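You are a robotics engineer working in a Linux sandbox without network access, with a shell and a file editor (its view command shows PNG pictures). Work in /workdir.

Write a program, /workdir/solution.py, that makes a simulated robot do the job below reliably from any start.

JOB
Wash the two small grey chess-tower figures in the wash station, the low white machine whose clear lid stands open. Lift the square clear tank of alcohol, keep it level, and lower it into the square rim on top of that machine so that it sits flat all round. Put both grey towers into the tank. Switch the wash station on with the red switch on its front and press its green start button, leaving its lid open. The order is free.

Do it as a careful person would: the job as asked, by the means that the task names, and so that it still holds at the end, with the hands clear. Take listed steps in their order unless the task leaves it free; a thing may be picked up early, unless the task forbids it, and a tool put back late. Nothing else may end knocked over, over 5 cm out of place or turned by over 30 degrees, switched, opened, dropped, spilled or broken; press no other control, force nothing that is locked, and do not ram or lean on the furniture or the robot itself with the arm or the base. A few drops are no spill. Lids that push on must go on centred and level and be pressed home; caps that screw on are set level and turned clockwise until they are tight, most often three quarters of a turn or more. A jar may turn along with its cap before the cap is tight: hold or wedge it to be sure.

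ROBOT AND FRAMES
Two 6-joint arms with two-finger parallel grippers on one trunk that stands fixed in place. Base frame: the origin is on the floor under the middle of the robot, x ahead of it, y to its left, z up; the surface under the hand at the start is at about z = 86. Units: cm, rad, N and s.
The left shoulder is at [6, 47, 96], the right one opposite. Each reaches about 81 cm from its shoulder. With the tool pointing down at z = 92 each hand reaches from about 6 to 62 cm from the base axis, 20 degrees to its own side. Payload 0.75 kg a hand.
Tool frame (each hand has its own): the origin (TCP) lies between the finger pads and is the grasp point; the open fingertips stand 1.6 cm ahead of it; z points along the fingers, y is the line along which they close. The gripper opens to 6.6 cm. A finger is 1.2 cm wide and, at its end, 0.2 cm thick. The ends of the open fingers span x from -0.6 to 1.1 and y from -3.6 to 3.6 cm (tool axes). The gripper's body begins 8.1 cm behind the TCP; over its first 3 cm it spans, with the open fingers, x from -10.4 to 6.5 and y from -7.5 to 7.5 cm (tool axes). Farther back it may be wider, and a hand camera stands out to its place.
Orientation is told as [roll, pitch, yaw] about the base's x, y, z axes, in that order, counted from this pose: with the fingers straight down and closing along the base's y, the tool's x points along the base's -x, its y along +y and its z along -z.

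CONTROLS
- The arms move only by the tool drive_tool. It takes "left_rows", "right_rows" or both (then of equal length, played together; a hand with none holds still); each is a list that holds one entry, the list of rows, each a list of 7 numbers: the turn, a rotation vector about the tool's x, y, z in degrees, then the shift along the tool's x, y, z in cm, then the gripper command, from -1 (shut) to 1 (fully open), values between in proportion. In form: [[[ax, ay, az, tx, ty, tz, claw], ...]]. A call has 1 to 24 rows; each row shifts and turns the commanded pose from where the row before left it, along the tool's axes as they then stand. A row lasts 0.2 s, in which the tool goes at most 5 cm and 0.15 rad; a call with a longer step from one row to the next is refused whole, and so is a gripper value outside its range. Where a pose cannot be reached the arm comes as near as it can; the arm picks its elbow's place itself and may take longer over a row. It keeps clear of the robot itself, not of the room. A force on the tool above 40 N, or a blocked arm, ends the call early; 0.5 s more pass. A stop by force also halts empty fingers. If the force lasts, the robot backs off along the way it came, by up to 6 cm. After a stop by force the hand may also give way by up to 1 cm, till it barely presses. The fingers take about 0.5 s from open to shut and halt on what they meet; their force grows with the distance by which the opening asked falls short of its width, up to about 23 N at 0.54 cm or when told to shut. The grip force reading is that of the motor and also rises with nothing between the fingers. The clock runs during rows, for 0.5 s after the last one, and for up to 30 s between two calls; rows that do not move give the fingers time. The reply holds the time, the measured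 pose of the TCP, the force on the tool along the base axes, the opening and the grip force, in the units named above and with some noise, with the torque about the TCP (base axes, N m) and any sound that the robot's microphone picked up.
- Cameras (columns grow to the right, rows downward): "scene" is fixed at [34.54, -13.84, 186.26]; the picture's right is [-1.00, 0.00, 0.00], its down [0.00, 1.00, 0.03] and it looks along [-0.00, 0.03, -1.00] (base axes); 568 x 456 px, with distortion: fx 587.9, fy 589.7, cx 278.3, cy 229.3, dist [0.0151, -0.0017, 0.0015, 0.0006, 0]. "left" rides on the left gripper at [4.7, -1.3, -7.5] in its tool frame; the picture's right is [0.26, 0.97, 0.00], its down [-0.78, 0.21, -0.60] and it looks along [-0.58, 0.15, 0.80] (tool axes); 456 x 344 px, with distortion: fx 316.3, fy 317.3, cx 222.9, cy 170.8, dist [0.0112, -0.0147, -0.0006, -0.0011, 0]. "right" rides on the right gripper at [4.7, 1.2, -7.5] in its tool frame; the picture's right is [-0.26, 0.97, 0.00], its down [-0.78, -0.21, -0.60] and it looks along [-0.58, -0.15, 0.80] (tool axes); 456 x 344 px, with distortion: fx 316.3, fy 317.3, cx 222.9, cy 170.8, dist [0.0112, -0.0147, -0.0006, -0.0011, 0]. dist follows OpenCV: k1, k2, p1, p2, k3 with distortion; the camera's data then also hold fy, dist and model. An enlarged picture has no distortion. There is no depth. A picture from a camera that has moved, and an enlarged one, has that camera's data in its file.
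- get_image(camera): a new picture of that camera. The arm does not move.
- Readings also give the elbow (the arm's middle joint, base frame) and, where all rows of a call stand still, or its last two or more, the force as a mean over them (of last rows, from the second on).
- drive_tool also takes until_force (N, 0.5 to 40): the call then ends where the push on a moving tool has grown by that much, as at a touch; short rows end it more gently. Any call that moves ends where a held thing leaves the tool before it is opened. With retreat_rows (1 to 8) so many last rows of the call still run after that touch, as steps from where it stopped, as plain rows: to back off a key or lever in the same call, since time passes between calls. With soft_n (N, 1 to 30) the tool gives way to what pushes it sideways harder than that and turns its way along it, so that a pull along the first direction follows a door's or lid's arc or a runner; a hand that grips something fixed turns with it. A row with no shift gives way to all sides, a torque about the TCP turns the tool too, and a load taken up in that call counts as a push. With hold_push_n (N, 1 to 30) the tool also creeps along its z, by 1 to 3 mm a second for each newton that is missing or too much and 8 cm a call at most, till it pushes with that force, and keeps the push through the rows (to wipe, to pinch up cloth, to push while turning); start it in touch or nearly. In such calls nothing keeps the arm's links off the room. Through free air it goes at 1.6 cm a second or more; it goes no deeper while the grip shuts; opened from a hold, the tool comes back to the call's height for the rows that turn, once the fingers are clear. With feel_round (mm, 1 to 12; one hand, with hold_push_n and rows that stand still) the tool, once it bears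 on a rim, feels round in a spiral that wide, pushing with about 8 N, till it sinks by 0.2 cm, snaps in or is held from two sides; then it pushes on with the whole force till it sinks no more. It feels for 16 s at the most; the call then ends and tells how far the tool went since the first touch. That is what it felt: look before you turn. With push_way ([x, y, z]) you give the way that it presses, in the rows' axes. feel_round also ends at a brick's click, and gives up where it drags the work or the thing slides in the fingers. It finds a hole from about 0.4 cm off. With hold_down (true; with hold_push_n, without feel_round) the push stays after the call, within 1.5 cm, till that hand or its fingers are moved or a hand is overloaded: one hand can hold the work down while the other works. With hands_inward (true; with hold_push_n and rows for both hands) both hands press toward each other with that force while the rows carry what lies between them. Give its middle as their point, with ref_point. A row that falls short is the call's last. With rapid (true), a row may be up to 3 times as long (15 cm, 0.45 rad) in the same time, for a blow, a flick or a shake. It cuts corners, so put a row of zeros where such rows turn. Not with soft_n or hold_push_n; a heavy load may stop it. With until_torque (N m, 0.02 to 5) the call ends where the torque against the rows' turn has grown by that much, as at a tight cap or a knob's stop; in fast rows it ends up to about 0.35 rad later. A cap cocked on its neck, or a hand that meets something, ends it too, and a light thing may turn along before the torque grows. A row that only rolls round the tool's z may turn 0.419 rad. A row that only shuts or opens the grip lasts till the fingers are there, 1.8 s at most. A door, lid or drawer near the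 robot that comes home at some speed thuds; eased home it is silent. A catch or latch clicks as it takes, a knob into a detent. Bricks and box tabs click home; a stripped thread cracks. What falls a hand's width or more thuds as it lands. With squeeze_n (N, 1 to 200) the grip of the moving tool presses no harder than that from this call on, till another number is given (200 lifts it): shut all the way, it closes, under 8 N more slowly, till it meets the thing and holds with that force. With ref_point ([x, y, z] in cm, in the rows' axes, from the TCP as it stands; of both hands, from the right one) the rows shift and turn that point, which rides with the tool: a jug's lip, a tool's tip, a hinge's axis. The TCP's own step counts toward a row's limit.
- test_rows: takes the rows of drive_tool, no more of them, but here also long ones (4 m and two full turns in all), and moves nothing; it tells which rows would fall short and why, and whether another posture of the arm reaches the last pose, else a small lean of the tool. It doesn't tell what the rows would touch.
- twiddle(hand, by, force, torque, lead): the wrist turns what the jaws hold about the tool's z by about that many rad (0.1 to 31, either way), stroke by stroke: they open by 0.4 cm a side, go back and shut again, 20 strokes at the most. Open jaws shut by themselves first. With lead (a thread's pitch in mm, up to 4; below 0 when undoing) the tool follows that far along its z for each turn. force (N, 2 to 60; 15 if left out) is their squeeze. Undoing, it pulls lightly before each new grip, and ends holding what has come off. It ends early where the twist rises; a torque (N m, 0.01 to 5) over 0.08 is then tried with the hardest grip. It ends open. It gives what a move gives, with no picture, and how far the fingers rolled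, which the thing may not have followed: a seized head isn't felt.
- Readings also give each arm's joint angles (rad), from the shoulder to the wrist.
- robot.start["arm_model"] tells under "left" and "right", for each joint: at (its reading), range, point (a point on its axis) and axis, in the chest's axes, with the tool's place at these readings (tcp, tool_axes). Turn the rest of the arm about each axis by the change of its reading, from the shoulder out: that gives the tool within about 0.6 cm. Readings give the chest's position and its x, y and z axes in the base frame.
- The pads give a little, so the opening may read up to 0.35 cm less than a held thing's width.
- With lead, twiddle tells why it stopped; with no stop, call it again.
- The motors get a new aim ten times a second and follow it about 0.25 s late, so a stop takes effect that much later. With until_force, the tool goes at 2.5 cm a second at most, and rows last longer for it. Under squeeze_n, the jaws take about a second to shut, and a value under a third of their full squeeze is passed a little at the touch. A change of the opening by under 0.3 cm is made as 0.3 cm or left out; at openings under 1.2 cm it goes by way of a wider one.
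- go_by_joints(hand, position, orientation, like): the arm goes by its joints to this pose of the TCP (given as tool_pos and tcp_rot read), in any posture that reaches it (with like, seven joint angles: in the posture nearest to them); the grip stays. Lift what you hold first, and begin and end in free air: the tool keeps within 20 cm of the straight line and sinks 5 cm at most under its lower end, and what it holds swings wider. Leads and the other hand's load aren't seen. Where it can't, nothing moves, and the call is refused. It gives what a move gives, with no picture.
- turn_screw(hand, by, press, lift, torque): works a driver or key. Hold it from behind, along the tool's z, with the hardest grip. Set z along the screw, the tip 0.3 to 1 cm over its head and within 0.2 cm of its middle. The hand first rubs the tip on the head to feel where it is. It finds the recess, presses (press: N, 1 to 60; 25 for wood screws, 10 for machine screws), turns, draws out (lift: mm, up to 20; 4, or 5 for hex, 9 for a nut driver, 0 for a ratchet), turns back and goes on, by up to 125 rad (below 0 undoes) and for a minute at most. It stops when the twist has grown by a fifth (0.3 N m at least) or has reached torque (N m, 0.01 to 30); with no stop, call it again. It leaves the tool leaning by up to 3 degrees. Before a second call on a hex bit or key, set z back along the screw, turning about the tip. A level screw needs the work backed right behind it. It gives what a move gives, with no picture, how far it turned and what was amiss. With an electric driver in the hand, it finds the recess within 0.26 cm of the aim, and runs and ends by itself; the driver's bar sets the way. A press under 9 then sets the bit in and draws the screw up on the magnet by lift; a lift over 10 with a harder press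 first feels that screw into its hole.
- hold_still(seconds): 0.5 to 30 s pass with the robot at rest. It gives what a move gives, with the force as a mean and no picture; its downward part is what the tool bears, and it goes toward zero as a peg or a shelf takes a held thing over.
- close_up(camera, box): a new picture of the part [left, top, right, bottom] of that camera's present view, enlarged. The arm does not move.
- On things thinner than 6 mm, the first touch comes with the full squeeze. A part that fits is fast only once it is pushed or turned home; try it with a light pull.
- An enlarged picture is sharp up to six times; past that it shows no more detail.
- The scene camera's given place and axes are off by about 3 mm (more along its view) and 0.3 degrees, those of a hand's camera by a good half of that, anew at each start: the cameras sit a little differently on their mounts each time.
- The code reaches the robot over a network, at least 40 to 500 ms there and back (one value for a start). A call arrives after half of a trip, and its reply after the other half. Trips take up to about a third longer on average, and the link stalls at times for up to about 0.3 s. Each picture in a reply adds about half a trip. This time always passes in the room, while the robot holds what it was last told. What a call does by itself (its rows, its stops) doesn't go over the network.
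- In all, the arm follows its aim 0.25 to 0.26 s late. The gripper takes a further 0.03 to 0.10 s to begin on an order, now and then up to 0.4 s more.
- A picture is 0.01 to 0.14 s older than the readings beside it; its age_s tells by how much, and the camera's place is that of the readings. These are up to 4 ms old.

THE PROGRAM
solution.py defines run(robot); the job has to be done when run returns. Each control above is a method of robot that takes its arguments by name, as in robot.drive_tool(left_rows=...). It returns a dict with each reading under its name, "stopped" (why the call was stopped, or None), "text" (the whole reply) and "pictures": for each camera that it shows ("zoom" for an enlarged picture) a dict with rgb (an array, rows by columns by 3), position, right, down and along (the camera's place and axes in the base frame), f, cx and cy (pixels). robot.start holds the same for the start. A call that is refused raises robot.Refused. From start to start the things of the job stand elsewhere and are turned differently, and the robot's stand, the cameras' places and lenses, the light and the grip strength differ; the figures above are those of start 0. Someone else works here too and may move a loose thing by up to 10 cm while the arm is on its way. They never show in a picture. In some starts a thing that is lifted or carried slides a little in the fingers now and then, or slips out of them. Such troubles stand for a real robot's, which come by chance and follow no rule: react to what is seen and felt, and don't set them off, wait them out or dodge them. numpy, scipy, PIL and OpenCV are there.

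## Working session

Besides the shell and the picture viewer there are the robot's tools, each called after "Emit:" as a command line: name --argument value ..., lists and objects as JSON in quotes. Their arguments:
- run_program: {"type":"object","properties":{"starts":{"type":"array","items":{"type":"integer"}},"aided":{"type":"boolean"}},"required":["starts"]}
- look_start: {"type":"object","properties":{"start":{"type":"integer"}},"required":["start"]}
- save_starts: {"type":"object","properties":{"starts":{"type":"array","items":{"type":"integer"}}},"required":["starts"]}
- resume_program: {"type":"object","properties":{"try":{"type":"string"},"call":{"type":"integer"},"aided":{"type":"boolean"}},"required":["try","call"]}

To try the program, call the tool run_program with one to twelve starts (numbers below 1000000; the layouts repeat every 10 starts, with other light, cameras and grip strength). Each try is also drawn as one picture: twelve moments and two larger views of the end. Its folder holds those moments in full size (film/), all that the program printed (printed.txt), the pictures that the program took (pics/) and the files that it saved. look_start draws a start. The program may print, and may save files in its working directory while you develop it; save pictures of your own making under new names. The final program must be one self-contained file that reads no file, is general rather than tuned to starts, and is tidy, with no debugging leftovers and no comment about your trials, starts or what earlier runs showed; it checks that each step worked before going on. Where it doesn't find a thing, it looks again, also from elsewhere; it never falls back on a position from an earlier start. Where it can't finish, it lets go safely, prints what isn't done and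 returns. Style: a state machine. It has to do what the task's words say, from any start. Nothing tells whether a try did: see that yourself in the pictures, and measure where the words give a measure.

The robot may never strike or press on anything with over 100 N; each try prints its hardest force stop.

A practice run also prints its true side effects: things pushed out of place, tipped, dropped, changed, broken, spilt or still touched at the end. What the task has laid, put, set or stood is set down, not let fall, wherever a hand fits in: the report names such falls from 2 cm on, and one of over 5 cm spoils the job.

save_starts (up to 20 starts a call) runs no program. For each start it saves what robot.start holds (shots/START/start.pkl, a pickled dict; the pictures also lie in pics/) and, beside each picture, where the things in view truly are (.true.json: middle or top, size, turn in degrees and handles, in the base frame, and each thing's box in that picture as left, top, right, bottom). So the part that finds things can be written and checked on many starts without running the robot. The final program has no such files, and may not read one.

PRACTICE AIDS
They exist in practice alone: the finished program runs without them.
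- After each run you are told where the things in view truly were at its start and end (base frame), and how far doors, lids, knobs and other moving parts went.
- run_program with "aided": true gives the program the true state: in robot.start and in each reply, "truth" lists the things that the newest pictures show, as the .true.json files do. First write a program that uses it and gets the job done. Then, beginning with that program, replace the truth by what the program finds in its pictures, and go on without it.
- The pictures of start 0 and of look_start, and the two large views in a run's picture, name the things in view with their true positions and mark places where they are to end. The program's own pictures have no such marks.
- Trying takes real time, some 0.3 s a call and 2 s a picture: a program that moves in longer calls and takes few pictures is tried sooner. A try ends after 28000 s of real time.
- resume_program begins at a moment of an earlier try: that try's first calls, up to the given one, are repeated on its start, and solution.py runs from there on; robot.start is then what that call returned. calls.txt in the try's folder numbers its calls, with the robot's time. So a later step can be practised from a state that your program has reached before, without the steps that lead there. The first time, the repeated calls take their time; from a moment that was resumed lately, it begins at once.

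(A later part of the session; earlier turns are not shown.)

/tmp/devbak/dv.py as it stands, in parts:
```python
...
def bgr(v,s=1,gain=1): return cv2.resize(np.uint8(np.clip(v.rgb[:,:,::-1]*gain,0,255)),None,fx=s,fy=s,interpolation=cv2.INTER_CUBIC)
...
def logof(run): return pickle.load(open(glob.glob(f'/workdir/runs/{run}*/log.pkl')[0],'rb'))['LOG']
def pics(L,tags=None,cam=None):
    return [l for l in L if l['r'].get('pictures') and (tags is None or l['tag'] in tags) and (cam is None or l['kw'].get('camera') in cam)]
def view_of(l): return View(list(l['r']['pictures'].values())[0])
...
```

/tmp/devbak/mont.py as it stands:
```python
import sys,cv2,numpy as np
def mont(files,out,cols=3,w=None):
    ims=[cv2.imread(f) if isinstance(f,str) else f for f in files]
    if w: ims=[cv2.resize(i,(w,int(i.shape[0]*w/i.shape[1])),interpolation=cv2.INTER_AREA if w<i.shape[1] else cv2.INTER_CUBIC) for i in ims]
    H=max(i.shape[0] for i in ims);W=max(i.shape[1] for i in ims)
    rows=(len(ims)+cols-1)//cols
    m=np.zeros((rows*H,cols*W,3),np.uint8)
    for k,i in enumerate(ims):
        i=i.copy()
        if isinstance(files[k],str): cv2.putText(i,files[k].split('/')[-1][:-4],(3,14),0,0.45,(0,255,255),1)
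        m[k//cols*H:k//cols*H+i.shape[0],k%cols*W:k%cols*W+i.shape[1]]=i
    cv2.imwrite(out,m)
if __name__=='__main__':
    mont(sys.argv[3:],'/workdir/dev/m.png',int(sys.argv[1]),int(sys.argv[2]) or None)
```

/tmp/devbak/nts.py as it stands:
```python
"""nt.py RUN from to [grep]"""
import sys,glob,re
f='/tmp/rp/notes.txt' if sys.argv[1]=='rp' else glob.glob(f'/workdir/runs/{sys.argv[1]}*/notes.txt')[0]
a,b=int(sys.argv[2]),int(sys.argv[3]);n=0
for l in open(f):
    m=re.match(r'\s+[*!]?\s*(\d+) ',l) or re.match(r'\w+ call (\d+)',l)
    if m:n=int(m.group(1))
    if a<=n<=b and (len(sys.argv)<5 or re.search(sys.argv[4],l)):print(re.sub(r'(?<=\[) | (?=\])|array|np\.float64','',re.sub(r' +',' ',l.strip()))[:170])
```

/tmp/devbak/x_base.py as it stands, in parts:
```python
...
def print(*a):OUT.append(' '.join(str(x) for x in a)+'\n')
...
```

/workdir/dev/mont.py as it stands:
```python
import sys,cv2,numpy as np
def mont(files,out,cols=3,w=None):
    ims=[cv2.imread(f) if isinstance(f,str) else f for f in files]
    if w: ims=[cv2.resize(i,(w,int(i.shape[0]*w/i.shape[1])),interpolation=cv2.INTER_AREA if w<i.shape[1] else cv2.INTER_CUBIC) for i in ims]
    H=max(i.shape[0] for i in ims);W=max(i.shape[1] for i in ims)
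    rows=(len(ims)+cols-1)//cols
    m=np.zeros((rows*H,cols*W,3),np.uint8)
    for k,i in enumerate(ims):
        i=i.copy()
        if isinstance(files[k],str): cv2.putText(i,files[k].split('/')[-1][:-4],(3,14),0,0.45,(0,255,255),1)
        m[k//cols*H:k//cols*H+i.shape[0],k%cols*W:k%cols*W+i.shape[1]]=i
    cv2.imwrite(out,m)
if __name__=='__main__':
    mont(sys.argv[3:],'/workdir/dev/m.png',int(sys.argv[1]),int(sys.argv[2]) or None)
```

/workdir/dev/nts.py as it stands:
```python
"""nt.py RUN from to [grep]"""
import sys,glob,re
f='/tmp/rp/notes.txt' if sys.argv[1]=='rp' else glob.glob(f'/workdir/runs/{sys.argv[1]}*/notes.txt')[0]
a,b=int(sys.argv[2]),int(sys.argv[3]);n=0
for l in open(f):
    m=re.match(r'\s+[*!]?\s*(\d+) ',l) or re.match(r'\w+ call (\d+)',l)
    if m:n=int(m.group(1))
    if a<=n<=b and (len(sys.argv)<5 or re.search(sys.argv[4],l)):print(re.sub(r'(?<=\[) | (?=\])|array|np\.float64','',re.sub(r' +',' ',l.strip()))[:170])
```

```bash
cd /workdir/dev; python nts.py 025_start39 71 104 | cut -c1-190; python - <<'E'
from dv import *
ims=[]
L=logof('025_start35');ims.append(bgr(view_of(pics(L)[0]),1,1.2))
L=logof('025_start39')
for l in pics(L):
    if l['n'] in (68,73,74,75,76,77,78,79,93): im=bgr(view_of(l),1,1.2);cv2.putText(im,str(l['n']),(3,14),0,.5,(0,255,255),1);ims.append(im)
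mont(ims,'m.png',3,600)
E
```

```text
71 fit_tower 0.29/70 at [59.72 -37.57 86.] moved [0.36 -0.09 -0.] [-0. -0. -0.]
fetch_tower call 71 t 122.4
pick right mark -166.2 lean 18.0 bank 0.0 heading 40
pick left mark -19.8 lean 70.0 bank -30.0 heading 54
73 l travel at [54.83 0.56 91.29] lag [-0.3 -0.1 0.6] F [-18.0, 17.1, 11.2] gap 6.57 slack 9 clear -0.1
77 l reach True at [55.11 0.45 91.25] miss [0.01 0.21 -0.5] lag [-0.4 -1. 2.5] F [-13.4, 8.2, 19.4] gap 6.6 slack 9 clear -0.1
* 78 wash station tank seat (None, None, -92.0, None)
* 78 wash station power switch ([40.0, -4.5, 89.1], None, 0, 0.0)
* 78 wash station start button ([40.0, -20.8, 89.1], None, 0, -0.0)
* 78 wash station ([51.3, -13.3, 89.6], 0, -92.0, None)
* 78 wash station lid ([69.1, -13.8, 102.9], None, 0, 92.0)
* 78 wash station cord ([80.5, -19.0, 87.8], None, 0, None)
78 fit_tower 0.93/70 at [61.09 1.09 85.98] moved [0.22 0.57 -0.02] [0.2 -0.1 -0.]
82 l reach True at [61.18 1.2 90.28] miss [-0.1 -0.13 0.2] lag [-0.2 -0.6 1.6] F [3.6, -8.1, 5.3] gap 5.48 slack 5 clear -0.1
83 l set_fingers at [61.47 1.56 90.21] lag [0.1 -0.2 1.6] F [7.2, -7.6, 6.4] gap 2.18 slack 5 clear -0.9
84 l push True at [61.23 1.66 92.1] lag [-0.1 -0.1 -2.6] F [-1.4, 1.1, -7.1] gap 2.15 slack 5 clear -0.4
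relay_tower call 84 t 148.5
85 l travel at [33.98 0.36 93.69] lag [0. 0.3 -0.8] F [1.7, -2.7, 4.6] gap 2.15 slack 17 clear 3.2
87 l reach True at [33.92 0.02 94.27] miss [0.04 0.07 0.23] lag [-0.1 0.2 -1.6] F [-0.6, 1.5, -8.2] gap 2.15 slack 16 clear 3.6
89 l reach True at [34.05 0.22 90.57] miss [-0.09 -0.13 -0.07] lag [0.1 0.1 -0.8] F [1.3, -4.3, 5.4] gap 2.15 slack 17 clear 0.0
90 l set_fingers at [34.05 0.25 90.58] lag [0.1 0.1 -0.8] F [0.9, -1.5, -0.4] gap 5.35 slack 17 clear 0.1
91 l push True at [33.87 0.06 96.04] lag [-0. -0. -1.4] F [0.1, 1.9, -7.1] gap 5.35 slack 16 clear 5.8
survey_towers call 91 t 163.0
92 l travel at [20. 35.56 111.94] lag [0. -0.4 -0.] F [3.9, -6.5, 7.7] gap 6.57 slack 23 clear 6.4
* 93 wash station tank seat (None, None, -103.0, None)
* 93 washed tower figure ([32.6, 0.1, 88.6], 0, 0, None)
* 93 wash station power switch ([45.0, -3.1, 89.1], None, 0, 0.0)
* 93 wash station start button ([41.7, -19.1, 89.1], None, 0, -0.0)
93 fit_station 0.93/216 at [54.8 -14.88 92.] moved [3.37 -0.93 -0.] [-0. -0. -13.1]
94 fit_tank 0.98/96 at [47.51 -35.04 85.99] moved [0.17 0.69 -0.01] [0. 0. -1.8]
in tank [([2.75, -0.75])]
spots [([59.24, -37.5]), ([65.94, -22.12])]
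95 fit_tower 0.31/70 at [59.74 -37.56 86.] moved [0.49 -0.06 -0.] [-0. -0. -0.]
96 fit_station 0.93/216 at [54.8 -14.88 92.] moved [0. -0. -0.] [-0. -0. -0.]
97 fit_tank 0.98/96 at [47.51 -35.04 85.99] moved [0.19 0.68 -0.01] [0. 0. -1.8]
in tank [([2.75, -1.])]
spots [([59.23, -37.5]), ([65.93, -22.13])]
98 fit_tower 0.29/70 at [59.72 -37.56 86.] moved [0.49 -0.06 -0.] [0. -0. 0.]
99 l travel at [26.39 12.62 116.77] lag [0.1 -0.2 -0.7] F [-9.1, 13.8, -14.8] gap 6.57 slack 5 clear 6.3
100 fit_station 1.00/148 at [54.46 -15.1 92.] moved [-0.34 -0.22 0.] [-0. -0. -0.5]
101 fit_tank 0.31/96 at [73.62 -23.99 86.] moved [1.42 0.62 0.] [-0. 0. -0.9]
102 l travel at [19.83 35.77 112.02] lag [-0.2 -0.2 0.] F [4.6, -5.6, 9.4] gap 6.57 slack 23 clear 6.4
103 r travel at [26.47 -15.48 116.82] lag [0. 0.2 -0.3] F [-8.2, -14.9, -15.1] gap 6.6 slack 5 clear 6.3
* 104 wash station ([54.4, -13.9, 89.6], 0, -103.0, None)
104 fit_station 0.49/216 at [55.76 -15.51 92.] moved [1.29 -0.41 0.] [-0. -0. -0.4]
104 fit_station 0.50/216 at [55.77 -15.52 92.] moved [-1.23 -0.52 0.] [-0. -0. 3.8]
```

View /workdir/dev/m.png

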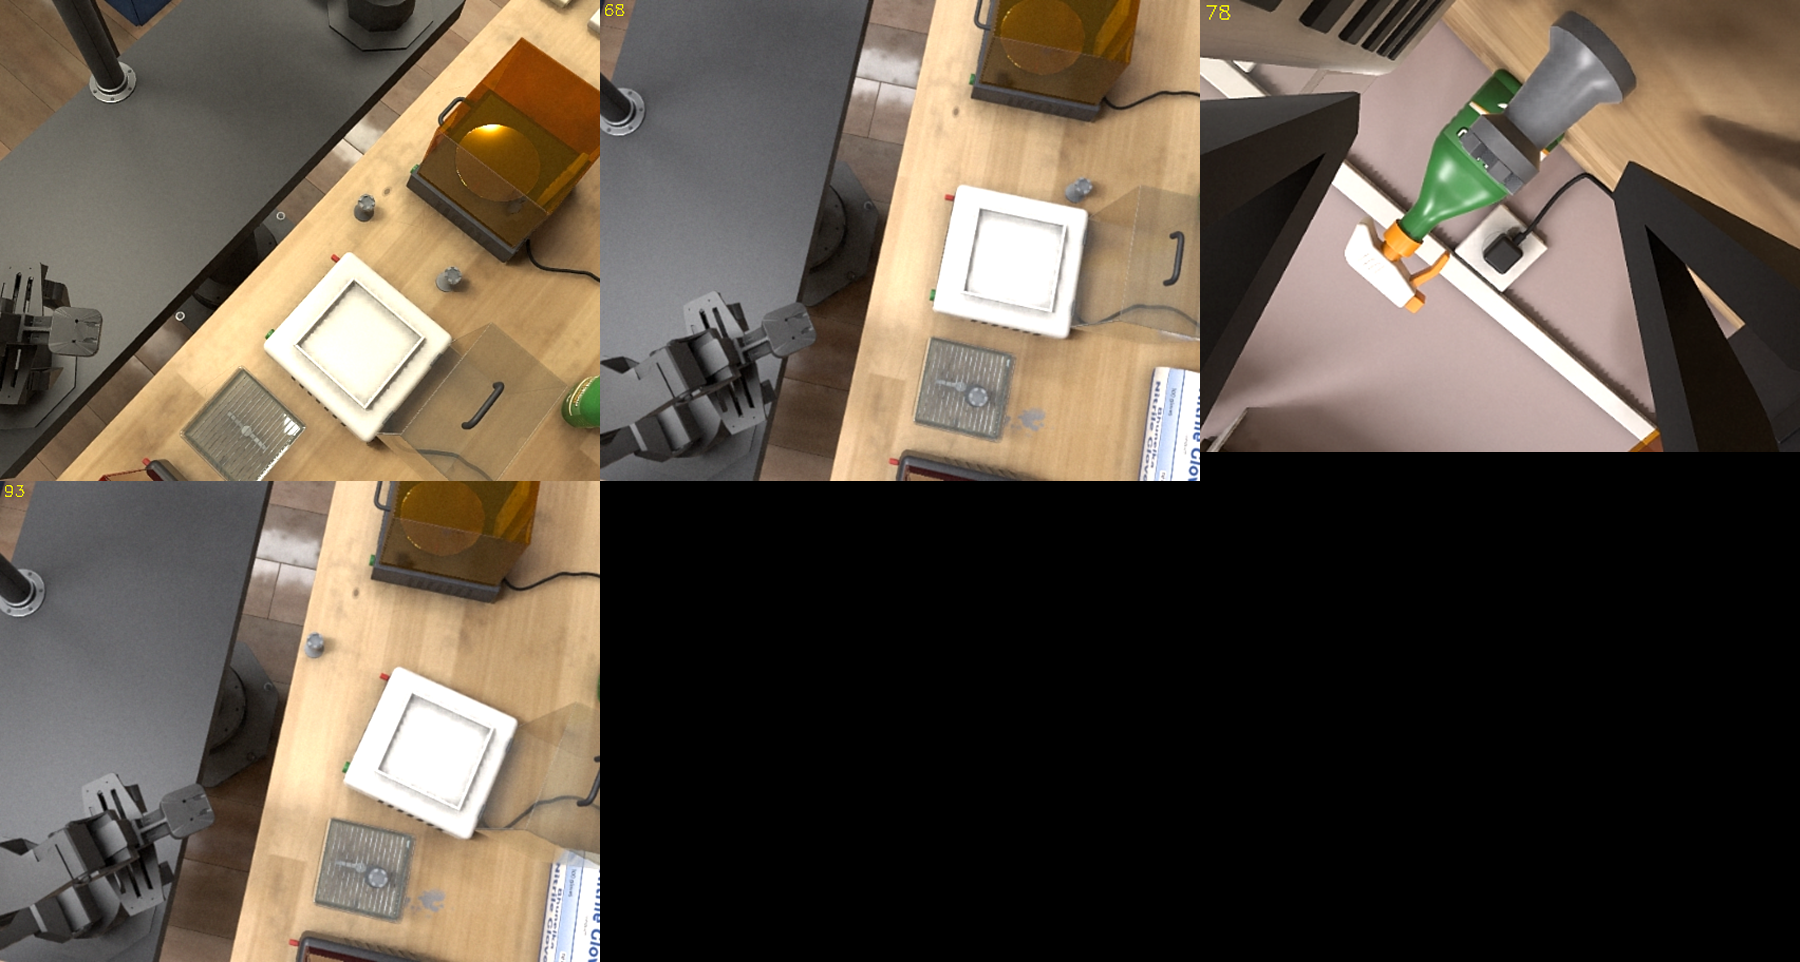

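```bash
cd /workdir/dev; python j6.py 25; python nts.py 025_start38 50 66 | cut -c1-170; python - <<'E'
from dv import *
L=logof('025_start35')
for l in L:
    if l['n'] in (102,124): print(l['r']['text'][:1500]);print({k:v for k,v in l['r'].items() if k not in('text','truth','pictures') and not k.startswith('left')})
E
```

```text
025_start35 21 fetch_tower sticky [-13.9  18.8] -> [-7.8 19.4] by 6.1
025_start36 20 fetch_tower sticky [-13.6  18.2] -> [-10.7  17.3] by 3.0
025_start36 21 fetch_tower sticky [-10.7  17.3] -> [-7.3 16.3] by 3.5
025_start38 57 fetch_tower washed [10.3 19.5] -> [16.  16.6] by 6.4
025_start38 58 fetch_tower washed [16.  16.6] -> [18.5 15.4] by 2.8
025_start39 21 fetch_tower washed [ 0.5 15.5] -> [ 5.7 14.8] by 5.2
025_start39 22 fetch_tower washed [ 5.7 14.8] -> [ 9.1 14.4] by 3.4
4 10
50 r push True at [44.83 -28.95 102.68] lag [-0.1 -0. -0.8] F [-0.7, 0.7, -9.8] gap 3.84 slack 13 clear 4.2
survey_towers call 50 t 89.0
51 r travel at [20.04 -36.25 112.21] lag [0. -0.2 0.2] F [7.0, 3.6, 7.7] gap 6.6 slack 22 clear 6.2
* 52 wash tank ([42.0, -29.0, 91.0], 0, 180.0, None)
* 52 sticky tower figure ([44.4, -29.0, 91.2], 0, 0, None)
52 fit_station 0.99/192 at [45.73 -8. 92.] moved [-0. 0. -0.] [0. 0. 0.]
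53 fit_tank 0.87/120 at [42.03 -28.85 86.] moved [0.72 -0.83 -0.] [0. -0. 0.2]
in tank [([2.25, -0.75])]
spots [([56.16, 11.04]), ([53.82, -30.47]), ([58.26, -13.96])]
54 fit_tower 0.86/70 at [56.07 11.41 86.] moved [-0.09 0.38 -0.] [-0. 0. -0.]
55 fit_tower 0.17/70 at [54.2 -31.04 86.] moved [0.38 -0.57 0.] [0. -0. -0.]
fetch_tower call 55 t 93.1
pick right mark -191.9 lean 18.0 bank 0.0 heading 50
pick left mark -8.2 lean 60.0 bank -10.0 heading 37
57 l travel at [50.67 9.76 91.12] lag [-0.1 0.1 -0.6] F [1.7, -4.4, 5.7] gap 6.6 slack 10 clear 0.7
60 l reach True at [50.85 9.7 91.84] miss [-0.13 0. -0.08] lag [0. 0.2 -2.] F [-0.9, 0.8, -9.5] gap 6.6 slack 10 clear 0.7
* 61 washed tower figure ([64.5, 7.4, 88.6], 0, 0, None)
61 fit_tower 0.10/52 at [55.59 9.61 85.84] moved [-0.48 -1.8 -0.16] [0.4 0.2 0.]
>>> fetch_tower: the tower is not where it was
recover call 61 t 109.3
62 l push True at [45.9 8.15 95.21] lag [0.1 0. -1.6] F [12.4, -19.9, -4.3] gap 6.6 slack 11 clear 1.5
64 l travel at [20.05 36.01 112.06] lag [0. 0. 0.1] F [6.8, -7.6, 8.1] gap 6.6 slack 22 clear 6.0
survey_towers call 64 t 120.1
65 fit_station 1.00/192 at [45.74 -8.01 92.] moved [0. -0. -0.] [0. 0. -0.]
66 fit_tank 0.88/120 at [42.03 -28.84 86.] moved [0.73 -0.82 -0.] [0. -0. 0.2]
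in tank [([2.25, -0.75])]
spots [([64.18, 7.06]), ([53.81, -30.48]), ([58.26, -13.96])]
t: 195.4
left_tool_pos: [26.53, 11.16, 106.62]
left_tcp_rot: [-0.016, -0.396, -0.862]
left_contact_force: [0.5, -0.4, -0.6]
left_ft_torque: [-0.18, -0.03, -0.03]
left_finger_gap: 6.61
left_grip_force: 0.0
left_joint angles: [1.084, -0.073, 0.0, 1.688, -0.077, 1.14, 0.236]
left_elbow: [7.69, 43.71, 126.41]
right_tool_pos: [32.73, -32.28, 102.25]
right_tcp_rot: [0.009, -0.423, 1.506]
right_contact_force: [3.9, 0.1, -0.5]
right_ft_torque: [0.21, -0.13, -0.02]
right_finger_gap: 6.61
right_grip_force: 0.2
right_joint angles: [0.244, -0.269, 0.0, 2.042, 0.424, 1.271, -1.372]
right_elbow: [3.78, -47.49, 126.5]
right joints allow a turn about the tool's z of: [4.363, -1.571]
the right wrist leant on something, up to 15 N
chest position: [-0.0, 0.01, 95.98]
chest axes: [[1.0, 0.0, 0.0002], [0.0, 1.0, 0.0], [-0.0002, 0.0, 1.0]]
stops so far: 1
stopped in row 12 (right hand): the arm was blocked; the commanded pose is now the measured one
{'stopped': 'stopped in row 12 (right hand): the arm was blocked; the commanded pose is now the measured one', 't': 195.4, 'right_tool_pos': [32.73, -32.28, 102.25], 'right_tcp_rot': [0.009, -0.423, 1.506], 'right_contact_force': [3.9, 0.1, -0.5], 'right_ft_torque': [0.21, -0.13, -0.02], 'right_finger_gap': 6.61, 'right_grip_force': 0.2, 'right_joint angles': [0.244, -0.269, 0.0, 2.042, 0.424, 1.271, -1.372], 'right_elbow': [3.78, -47.49, 126.5], "right joints allow a turn about the tool's z of": [4.363, -1.571], 'the right wrist leant on something, up to 15 N': '', 'chest position': [-0.0, 0.01, 95.98], 'chest axes': [[1.0, 0.0, 0.0002], [0.0, 1.0, 0.0], [-0.0002, 0.0, 1.0]], 'stops so far': 1, 'stopped in row 12 (right hand)': 'the arm was blocked; the commanded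 pose is now the measured one'}
t: 233.3
left_tool_pos: [26.32, 11.7, 107.0]
left_tcp_rot: [-0.018, -0.396, -0.855]
left_contact_force: [-3.9, 9.4, -3.7]
left_ft_torque: [0.26, 0.22, 0.0]
left_finger_gap: 6.61
left_grip_force: 0.2
left_joint angles: [1.084, -0.094, 0.0, 1.698, -0.077, 1.148, 0.243]
left_elbow: [7.49, 44.3, 126.41]
right_tool_pos: [34.5, -32.43, 100.19]
right_tcp_rot: [-0.026, -0.466, 1.615]
right_contact_force: [-21.3, 3.7, 15.4]
right_ft_torque: [0.1, 0.86, 0.32]
right_finger_gap: 6.61
right_grip_force: 0.0
right_joint angles: [0.194, -0.19, 0.0, 2.051, 0.487, 1.218, -1.571]
right_elbow: [6.22, -47.01, 126.6]
right joints allow a turn about the tool's z of: [4.538, -1.396]
the right wrist leant on something, up to 24 N
chest position: [-0.09, 0.05, 96.02]
chest axes: [[1.0, 0.0, 0.0009], [0.0, 1.0, -0.0004], [-0.0009, 0.0004, 1.0]]
stops so far: 6
{'stopped': None, 't': 233.3, 'right_tool_pos': [34.5, -32.43, 100.19], 'right_tcp_rot': [-0.026, -0.466, 1.615], 'right_contact_force': [-21.3, 3.7, 15.4], 'right_ft_torque': [0.1, 0.86, 0.32], 'right_finger_gap': 6.61, 'right_grip_force': 0.0, 'right_joint angles': [0.194, -0.19, 0.0, 2.051, 0.487, 1.218, -1.571], 'right_elbow': [6.22, -47.01, 126.6], "right joints allow a turn about the tool's z of": [4.538, -1.396], 'the right wrist leant on something, up to 24 N': '', 'chest position': [-0.09, 0.05, 96.02], 'chest axes': [[1.0, 0.0, 0.0009], [0.0, 1.0, -0.0004], [-0.0009, 0.0004, 1.0]], 'stops so far': 6}
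```

```bash
cd /workdir/dev; ls; wc -l p_*.py
```

```text
a1.py
a2.py
a3.py
a4.py
a5.py
a6.py
b1.py
b2.py
b3.py
b4.py
b4b.py
b5.py
build.py
c1.py
c10.py
c11.py
c12.py
c13.py
c14.py
c15.py
c16.py
c2.py
c3.py
c4.py
c5.py
c6.py
c7.py
c8.py
c9.py
d1.py
d2.py
d3.py
d4.py
d5.py
d6.py
d7.py
dv.py
e1.py
e2.py
e3.py
e4.py
e5.py
e6.py
e7.py
e8.py
e9.py
ed1.py
ed2.py
ed3.py
ed4.py
f1.py
f2.py
f3.py
f4.py
f5.py
fits.pkl
fs.py
g1.py
g2.py
h1.py
h2.py
h3.py
h4.py
h5.py
h6.py
h7.py
i1.py
i2.py
i3.py
i4.py
i5.py
i6.py
j1.py
j2.py
j3.py
j4.py
j5.py
j6.py
j7.py
j8.py
j9.py
k1.py
k2.py
k3.py
k4.py
kin0.py
lib0.py
m.png
m1.png
mkfault.py
mkrim.py
mont.py
nts.py
old
p_arm.py
p_edge.py
p_geom.py
p_head.py
p_job.py
p_panel.py
p_plan.py
p_room.py
p_scene.py
p_station.py
p_tank.py
pf.pkl
rim.pkl
rp.py
scenes0.png
scenes1.png
scenes2.png
scenes3.png
st.sh
sub.py
tankset.pkl
towerhand.pkl
towerzoom.pkl
v0.py
x_arm.py
x_base.py
x_dbg.py
x_fault.py
x_log.py
  292 p_arm.py
  156 p_edge.py
  164 p_geom.py
   21 p_head.py
  585 p_job.py
   69 p_panel.py
  103 p_plan.py
   53 p_room.py
  207 p_scene.py
   63 p_station.py
   75 p_tank.py
 1788 total
```

```bash
cd /workdir/dev; cat p_head.py p_geom.py p_edge.py p_station.py
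```

```text
"""Washes the two tower figures in the wash station.

The state machine (Job) goes through these parts; each is checked, and tried again where it went wrong:

    orient          find the station, its neighbours, the tank and the towers; calibrate each arm on the station
    survey_towers   fetch_tower, then dunk_tower (right hand) or relay_tower (left hand), till both are in the tank
    survey_tank     grip_tank, lift_tank, carry_tank, seat_tank, release_tank; regrip_tank if it sits askew
    switch_on       slide the red switch and read the display
    press_start     press the green button till it clicks

The towers go in while the tank stands on the table, where the hand reaches down into it with ease.
Lengths are in cm; poses are in the base frame unless told otherwise.
"""
from collections import Counter

import cv2
import numpy as np
from scipy.linalg import block_diag
from scipy.spatial.transform import Rotation

X, Y, Z = np.eye(3)


# ---------------------------------------------------------------- geometry

def unit(v):
    return v / np.linalg.norm(v, axis=-1, keepdims=True)


def turn(rotvec):
    """Rotation matrices of rotation vectors."""
    rotvec = np.asarray(rotvec, float)
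    return Rotation.from_rotvec(rotvec.reshape(-1, 3)).as_matrix().reshape(rotvec.shape + (3,))


def about(axis, degrees):
    return turn(np.radians(degrees)[..., None] * axis)


def rotvec_of(matrix):
    return Rotation.from_matrix(matrix.reshape(-1, 3, 3)).as_rotvec().reshape(matrix.shape[:-1])


def rotated(R, v):
    return (R @ v[..., None])[..., 0]


def wrapped(angle, period):
    return (angle + period / 2) % period - period / 2


def grid(*axes):
    """All combinations of the given values, one per row."""
    return np.stack(np.meshgrid(*axes, indexing="ij"), -1).reshape(-1, len(axes)).astype(float)


class Pose:
    """A rigid frame, or an array of them: origin p (cm) and axes R (columns)."""

    def __init__(self, p=(0, 0, 0), R=np.eye(3)):
        shape = np.broadcast_shapes(np.shape(p)[:-1], np.shape(R)[:-2])
        self.p = np.broadcast_to(p, shape + (3,)).astype(float)
        self.R = np.broadcast_to(R, shape + (3, 3)).astype(float)

    def __getitem__(self, index):
        return Pose(self.p[index], self.R[index])

    def __matmul__(self, other):
        return Pose(rotated(self.R, other.p) + self.p, self.R @ other.R)

    def __call__(self, points):
        turned = np.asarray(points, float) @ self.R.swapaxes(-1, -2)
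        return turned + (self.p if np.ndim(points) == 1 else self.p[..., None, :])

    def inv(self):
        back = self.R.swapaxes(-1, -2)
        return Pose(-rotated(back, self.p), back)

    def shifted(self, by):
        return Pose(self.p + by, self.R)

    def nudged(self, x, pivot=None):
        """Turned by x[3:] about pivot (default: the origin) and shifted by x[:3], in the parent's axes."""
        pivot = self.p if pivot is None else pivot
        W = turn(x[..., 3:])
        return Pose(rotated(W, self.p - pivot) + pivot + x[..., :3], W @ self.R)

    def minus(self, other):
        """The nudge that takes other here."""
        return np.concatenate([self.p - other.p, rotvec_of(self.R @ other.R.swapaxes(-1, -2))], -1)

    @property
    def yaw(self):
        return np.degrees(np.arctan2(self.R[..., 1, 0], self.R[..., 0, 0]))

    @property
    def tilt(self):
        return np.degrees(np.arccos(np.clip(self.R[..., 2, 2], -1, 1)))


class Box:
    """A box between two corners in the frame of pose."""

    def __init__(self, pose, low, high):
        self.pose, self.low, self.high = pose, np.array(low, float), np.array(high, float)

    def distance(self, points):
        """Negative inside."""
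        local = self.pose.inv()(points)
        beyond = np.maximum(self.low - local, local - self.high)
        return np.linalg.norm(np.maximum(beyond, 0), axis=-1) + np.minimum(beyond.max(-1), 0)

    def corners(self):
        return self.pose(grid(*zip(self.low, self.high)))

    def skin(self, spacing):
        """Points spread over the faces."""
        points = grid(*(np.linspace(a, b, int(np.ceil((b - a) / spacing)) + 1) for a, b in zip(self.low, self.high)))
        return self.pose(points[((points == self.low) | (points == self.high)).any(1)])


class View:
    """A picture with its camera."""

    def __init__(self, picture):
        self.rgb = np.asarray(picture["rgb"], np.float32)
        axes = np.array([picture["right"], picture["down"], picture["along"]]).T
        self.pose = Pose(picture["position"], Rotation.from_matrix(axes).as_matrix())
        self.f = np.array([picture["f"], picture.get("fy", picture["f"])])
        self.c = np.array([picture["cx"], picture["cy"]])
        self.dist = np.array(picture.get("dist", np.zeros(5)), float)
        self.size = np.array(self.rgb.shape[1::-1])
        self.free = np.ones(self.rgb.shape[:2], np.uint8)

    def distort(self, n):
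        k1, k2, p1, p2, _ = self.dist
        x, y = n[..., 0], n[..., 1]
        r = np.minimum(x * x + y * y, 1.5)
        g = 1 + k1 * r + k2 * r * r
        return np.stack([x * g + 2 * p1 * x * y + p2 * (r + 2 * x * x),
                         y * g + p1 * (r + 2 * y * y) + 2 * p2 * x * y], -1)

    def pixels(self, local):
        """Pixels of points given in the camera's own axes."""
        n = np.clip(local[..., :2] / np.maximum(local[..., 2:], 0.3), -20, 20)
        return self.distort(n) * self.f + self.c

    def project(self, points):
        return self.pixels(self.pose.inv()(points))

    def rays(self, pixels):
        n = (np.asarray(pixels, float) - self.c) / self.f
        n = 2 * n - self.distort(n)
        return unit(np.concatenate([n, np.ones_like(n[..., :1])], -1)) @ self.pose.R.T

    def sample(self, image, pixels, outside=0):
        flat = np.asarray(pixels, np.float32).reshape(-1, 1, 2)
        columns = 1024
        padded = np.resize(flat, (-(-len(flat) // columns) * columns, 1, 2)).reshape(-1, columns, 2)
        values = cv2.remap(image, padded, None, cv2.INTER_LINEAR, borderValue=outside)
        return values.reshape(-1, *image.shape[2:])[:len(flat)].reshape(pixels.shape[:-1] + image.shape[2:])

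    def sees(self, pixels):
        return self.sample(self.free, pixels) > 0

    def scale_at(self, point):
        """Pixels per cm."""
        return self.f[0] / np.linalg.norm(point - self.pose.p)

    def box_round(self, points):
        pixels = self.project(points)
        low = np.clip(pixels.min(0), 0, self.size - 30)
        return [int(edge) for edge in (*low, *np.clip(pixels.max(0), low + 30, self.size))]

    def hide(self, points, margin=0):
        """Marks the outline of these points (base frame) as hidden."""
        hull = cv2.convexHull(np.int32(self.project(points)))
        cv2.fillConvexPoly(self.free, hull, 0)
        if margin:
            cv2.polylines(self.free, [hull], True, 0, int(2 * margin))


def photo(robot, camera, box=None):
    reply = robot.close_up(camera=camera, box=box) if box else robot.get_image(camera=camera)
    return View(reply["pictures"]["zoom" if box else camera])


# ---------------------------------------------------------------- fitting edge models to pictures

class Edges:
    """Points on a model's edges, each with its edge's direction and the side on which the picture is brighter."""

    def __init__(self):
        self.points, self.along, self.bright = np.zeros((3, 0, 3))

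    def add(self, points, along, bright, keep=True):
        points, along, bright, keep = np.broadcast_arrays(points, along, bright, np.reshape(keep, (-1, 1)))
        keep = keep[:, 0]
        self.points = np.vstack([self.points, points[keep]])
        self.along = np.vstack([self.along, unit(along[keep])])
        self.bright = np.vstack([self.bright, unit(bright[keep])])
        return self

    def line(self, middle, half, bright, count=24, keep=None):
        points = np.linspace(middle - half, middle + half, count)
        return self.add(points, half, bright, keep(points) if keep else True)

    def past(self, box, eye):
        """Those that the box does not screen from eye."""
        way = self.points[:, None] + unit(eye - self.points)[:, None] * np.arange(0.8, 25, 0.5)[:, None]
        return Edges().add(self.points, self.along, self.bright, box.distance(way).min(1) > 0)

    def seen(self, view, pose):
        """Pixels of the points and unit normals toward the bright side, for the model at pose."""
        pixels = view.project(pose(self.points))
        t = unit(view.project(pose(self.points + 0.05 * self.along)) - pixels + 1e-9)
        normals = np.stack([-t[:, 1], t[:, 0]], -1)
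        side = view.project(pose(self.points + 0.05 * self.bright)) - pixels
        return pixels, normals * np.where((side * normals).sum(1) < 0, -1, 1)[:, None]


def outline(pieces, eye, count=70):
    """The outline, seen from eye, of a dark body made of convex pieces (each given by points on its skin)."""
    points = np.vstack(pieces)
    axes = Rotation.align_vectors([points.mean(0) - eye], [Z])[0].as_matrix()
    local = (points - eye) @ axes
    flat = local[:, :2] / local[:, 2:]
    scale = 480 / np.ptp(flat, axis=0).max()
    corner = flat.min(0) - 10 / scale
    dots = (flat - corner) * scale
    mask = np.zeros((500, 500), np.uint8)
    for piece in np.split(dots, np.cumsum([len(p) for p in pieces])[:-1]):
        cv2.fillConvexPoly(mask, cv2.convexHull(np.int32(piece + 0.5)), 1)
    border = max(cv2.findContours(mask, cv2.RETR_EXTERNAL, cv2.CHAIN_APPROX_NONE)[0], key=len)[:, 0]
    k = np.linspace(0, len(border), count, endpoint=False).astype(int)
    along = np.c_[border[(k + 8) % len(border)] - border[k - 8], np.zeros(count)]
    depth = local[np.linalg.norm(border[k, None] - dots, axis=-1).argmin(1), 2:]
    lifted = eye + depth * np.c_[border[k] / scale + corner, np.ones(count)] @ axes.T
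    return Edges().add(lifted, along @ axes.T, np.cross(Z, along) @ axes.T)


def blurred(image, sigma):
    return cv2.GaussianBlur(image, (0, 0), sigma)


def spread_of(xy, z, tilt, yaw):
    """How far a pose may be off, from cm and degrees."""
    return np.r_[xy, xy, z, np.radians([tilt, tilt, yaw])]


class Sight:
    """A model as one picture shows it. model gives its Edges for an eye; a rise of clear in image is a sure edge.
    In an image of several channels any change counts. frame tells how the model rides on the pose that is sought."""

    def __init__(self, view, image, model, clear, frame=lambda pose: pose):
        self.view, self.image, self.model, self.clear, self.frame = view, image, model, clear, frame

    def edges(self, pose):
        """The edges, their pixels and their normals."""
        edges = self.model(self.frame(pose).inv()(self.view.pose.p))
        return edges, *edges.seen(self.view, self.frame(pose))

    def contrast(self, pose, poses, span, unseen=0.3):
        """From -1 to 1 for each of the poses near pose: how the image rises across the edges, span pixels each way."""
        view, soft = self.view, blurred(self.image, span / 2)
        edges, _, normals = self.edges(pose)
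        pixels = view.pixels((view.pose.inv() @ self.frame(poses))(edges.points))
        a, b = pixels + span * normals, pixels - span * normals
        step = np.clip((view.sample(soft, a) - view.sample(soft, b)) / self.clear, -1, 1)
        return np.where(view.sees(a) & view.sees(b), step, unseen).mean(-1)

    def locate(self, pose, reach):
        """Finds, for each edge point, the steepest rise within reach pixels of it."""
        self.found, pixels, self.normals = self.edges(pose)
        steps = np.arange(-reach - 1.5, reach + 1.51, 0.25)
        probes = pixels[:, None] + self.normals[:, None] * steps[:, None]
        t = np.stack([self.normals[:, 1], -self.normals[:, 0]], -1)[:, None]
        profile = np.mean([self.view.sample(self.image, probes + k * t) for k in (-3, -1.5, 0, 1.5, 3)], 0)
        slope, steps = profile[:, 4:] - profile[:, :-4], steps[2:-2]
        if slope.ndim > 2:
            slope = np.linalg.norm(slope, axis=-1)
        peaks = (slope >= np.roll(slope, 1, 1)) & (slope >= np.roll(slope, -1, 1)) & (np.abs(steps) <= reach)
        k = (peaks * slope * (1 - 0.6 * (steps / reach) ** 2)).argmax(1)[:, None]
        rows = np.arange(len(pixels))[:, None]
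        near = np.clip(k + np.arange(-4, 5), 0, len(steps) - 1)
        mass = np.maximum(slope[rows, near] - 0.7 * slope[rows, k], 0) + 1e-9
        self.pixels = pixels + self.normals * ((mass * steps[near]).sum(1) / mass.sum(1))[:, None]
        self.visible = self.view.sees(probes[:, 0]) & self.view.sees(probes[:, -1])
        self.weight = np.clip((peaks * slope)[rows, k][:, 0] / self.clear - 0.3, 0, 1) * self.visible

    def misses(self, poses):
        return ((self.view.project(self.frame(poses)(self.found.points)) - self.pixels) * self.normals).sum(-1)


def search(sights, pose, spread, pivot, spans, seed):
    """A shrinking random search for the pose with the most contrast."""
    rng = np.random.default_rng(seed)
    mean, cov = np.zeros(6), np.eye(6)
    for span in np.repeat(spans, 2):
        x = rng.multivariate_normal(mean, cov, 400)
        score = np.mean([sight.contrast(pose, pose.nudged(x * spread, pivot), span) for sight in sights], 0)
        best = x[np.argsort(0.004 * (x ** 2).sum(1) - score)[:30]]
        mean, cov = best.mean(0), 1.5 * np.cov(best.T) + 0.1 * cov
    return pose.nudged(mean * spread, pivot)


class Fit:
    """Least squares on the edges found near a model's, held to a prior pose by its spread about pivot."""

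    def __init__(self, sights, pose, prior, spread, pivot, reaches):
        x = pose.minus(prior)
        x[:3] = pose.p - prior.nudged(x * [0, 0, 0, 1, 1, 1], pivot).p
        for reach in reaches:
            for sight in sights:
                sight.locate(pose, reach)
            weight = np.concatenate([sight.weight for sight in sights])
            for _ in range(4):
                trials = prior.nudged(x + 1e-4 * np.eye(7, 6, -1), pivot)
                misses = np.hstack([sight.misses(trials) for sight in sights])
                slopes = (misses[1:] - misses[0]) / 1e-4
                w = weight / (1 + (misses[0] / (0.3 * reach)) ** 2) ** 2 / 4
                stiffness = slopes * w @ slopes.T + np.diag(spread ** -2.0)
                x = x - np.linalg.solve(stiffness, slopes @ (w * misses[0]) + x / spread ** 2)
            pose = prior.nudged(x, pivot)
        self.pose, self.miss, self.doubt = pose, misses[0], np.linalg.inv(stiffness)
        self.sights = sights
        self.visible = np.concatenate([sight.visible for sight in sights])
        self.hit = (weight > 0.5) & (np.abs(self.miss) < reaches[-1] / 2)
        self.share = self.hit.sum() / max(self.visible.sum(), 1)


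def best_fit(rough, sights, guess, spread, pivot, spans, reaches, enough=0.9, tries=4):
    """The best of some fits, each from a coarse search in the rough sights."""
    best = None
    for seed in range(tries):
        fit = Fit(sights, search(rough, guess, spread, pivot, spans, seed), guess, 2 * spread, pivot, reaches)
        if best is None or fit.hit.sum() > best.hit.sum():
            best = fit
        if best.share > enough:
            break
    return best


# ---------------------------------------------------------------- the wash station
# Its frame: origin in the middle of the seat, x from front to back, z up.

BODY_HALF, BODY_HEIGHT = 10.5, 6.0
ROUND_RADIUS, ROUND_LEVEL = 1.55, -1.15
RIM_OUT, RIM_IN, RIM_HEIGHT = 7.08, 6.71, 1.2
PANEL_FRONT, PANEL_HALF, PANEL_TOP = 10.72, 9.68, -1.25
SIDES = [X, Y, -X, -Y]


def station_outline(eye):
    """The white body's outline as seen from eye."""
    def past_the_rim(points):
        crossing = points + (eye - points) * ((RIM_HEIGHT - points[:, 2]) / (eye[2] - points[:, 2]))[:, None]
        return np.abs(crossing[:, :2]).max(1) > RIM_OUT + 0.6

    edges = Edges()
    for out in SIDES:
        half = np.cross(Z, out) * (BODY_HALF - 1.6)
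        if eye @ out < BODY_HALF:
            axis = out * (BODY_HALF - ROUND_RADIUS) + Z * ROUND_LEVEL
            u, v = (eye - axis) @ out, (eye - axis) @ Z
            angle = np.arctan2(v, u) - np.arccos(ROUND_RADIUS / np.hypot(u, v))
            normal = out * np.cos(angle) + Z * np.sin(angle)
            edges.line(axis + ROUND_RADIUS * normal, half, -normal, keep=past_the_rim)
        elif out[0] < 0:
            edges.line(out * PANEL_FRONT + Z * PANEL_TOP, half, Z)
            for side in (Y, -Y) * int(-eye[0] - PANEL_FRONT > 0.25 * eye[2]):
                edges.line(out * PANEL_FRONT + side * PANEL_HALF + Z * (PANEL_TOP - 1.5), Z, side, 5)
    return edges


def station_edges(eye):
    """The outline and the edges of the rim's bright top."""
    edges = station_outline(eye)
    for out in SIDES:
        half = np.cross(Z, out) * (RIM_IN - 0.5)
        outside = eye @ out > RIM_OUT
        if outside:
            edges.line(out * RIM_OUT + Z * RIM_HEIGHT, half, -out)
        if not outside or eye @ out - RIM_OUT < 0.7 * eye[2]:
            edges.line(out * RIM_IN + Z * RIM_HEIGHT, half, out)
    return edges


def whiteness(view):
    white = view.rgb[..., 1:].mean(2)
    return blurred(white / np.percentile(white, 98), 0.7)


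def fit_station(view, guess, spread, pivot, scale=1.0):
    rough = [Sight(view, np.log(view.rgb[..., 2] + 12), station_outline, 0.35)]
    fine = [Sight(view, whiteness(view), station_edges, 0.012)]
    return best_fit(rough, fine, guess, spread, pivot, scale * np.array([20, 12, 7, 4, 2.5]), (6, 4, 3, 2, 2))


def refit_station(view, station, tank):
    """From a camera whose place is nearly known, past the tank."""
    screen = Box(station.inv() @ tank, TANK.low, TANK.high)
    sight = Sight(view, whiteness(view), lambda eye: station_edges(eye).past(screen, eye), 0.008)
    return Fit([sight], station, station, spread_of(0.3, 0.3, 0.6, 0.6), view.pose.p, (10, 7, 4, 3, 3))
```

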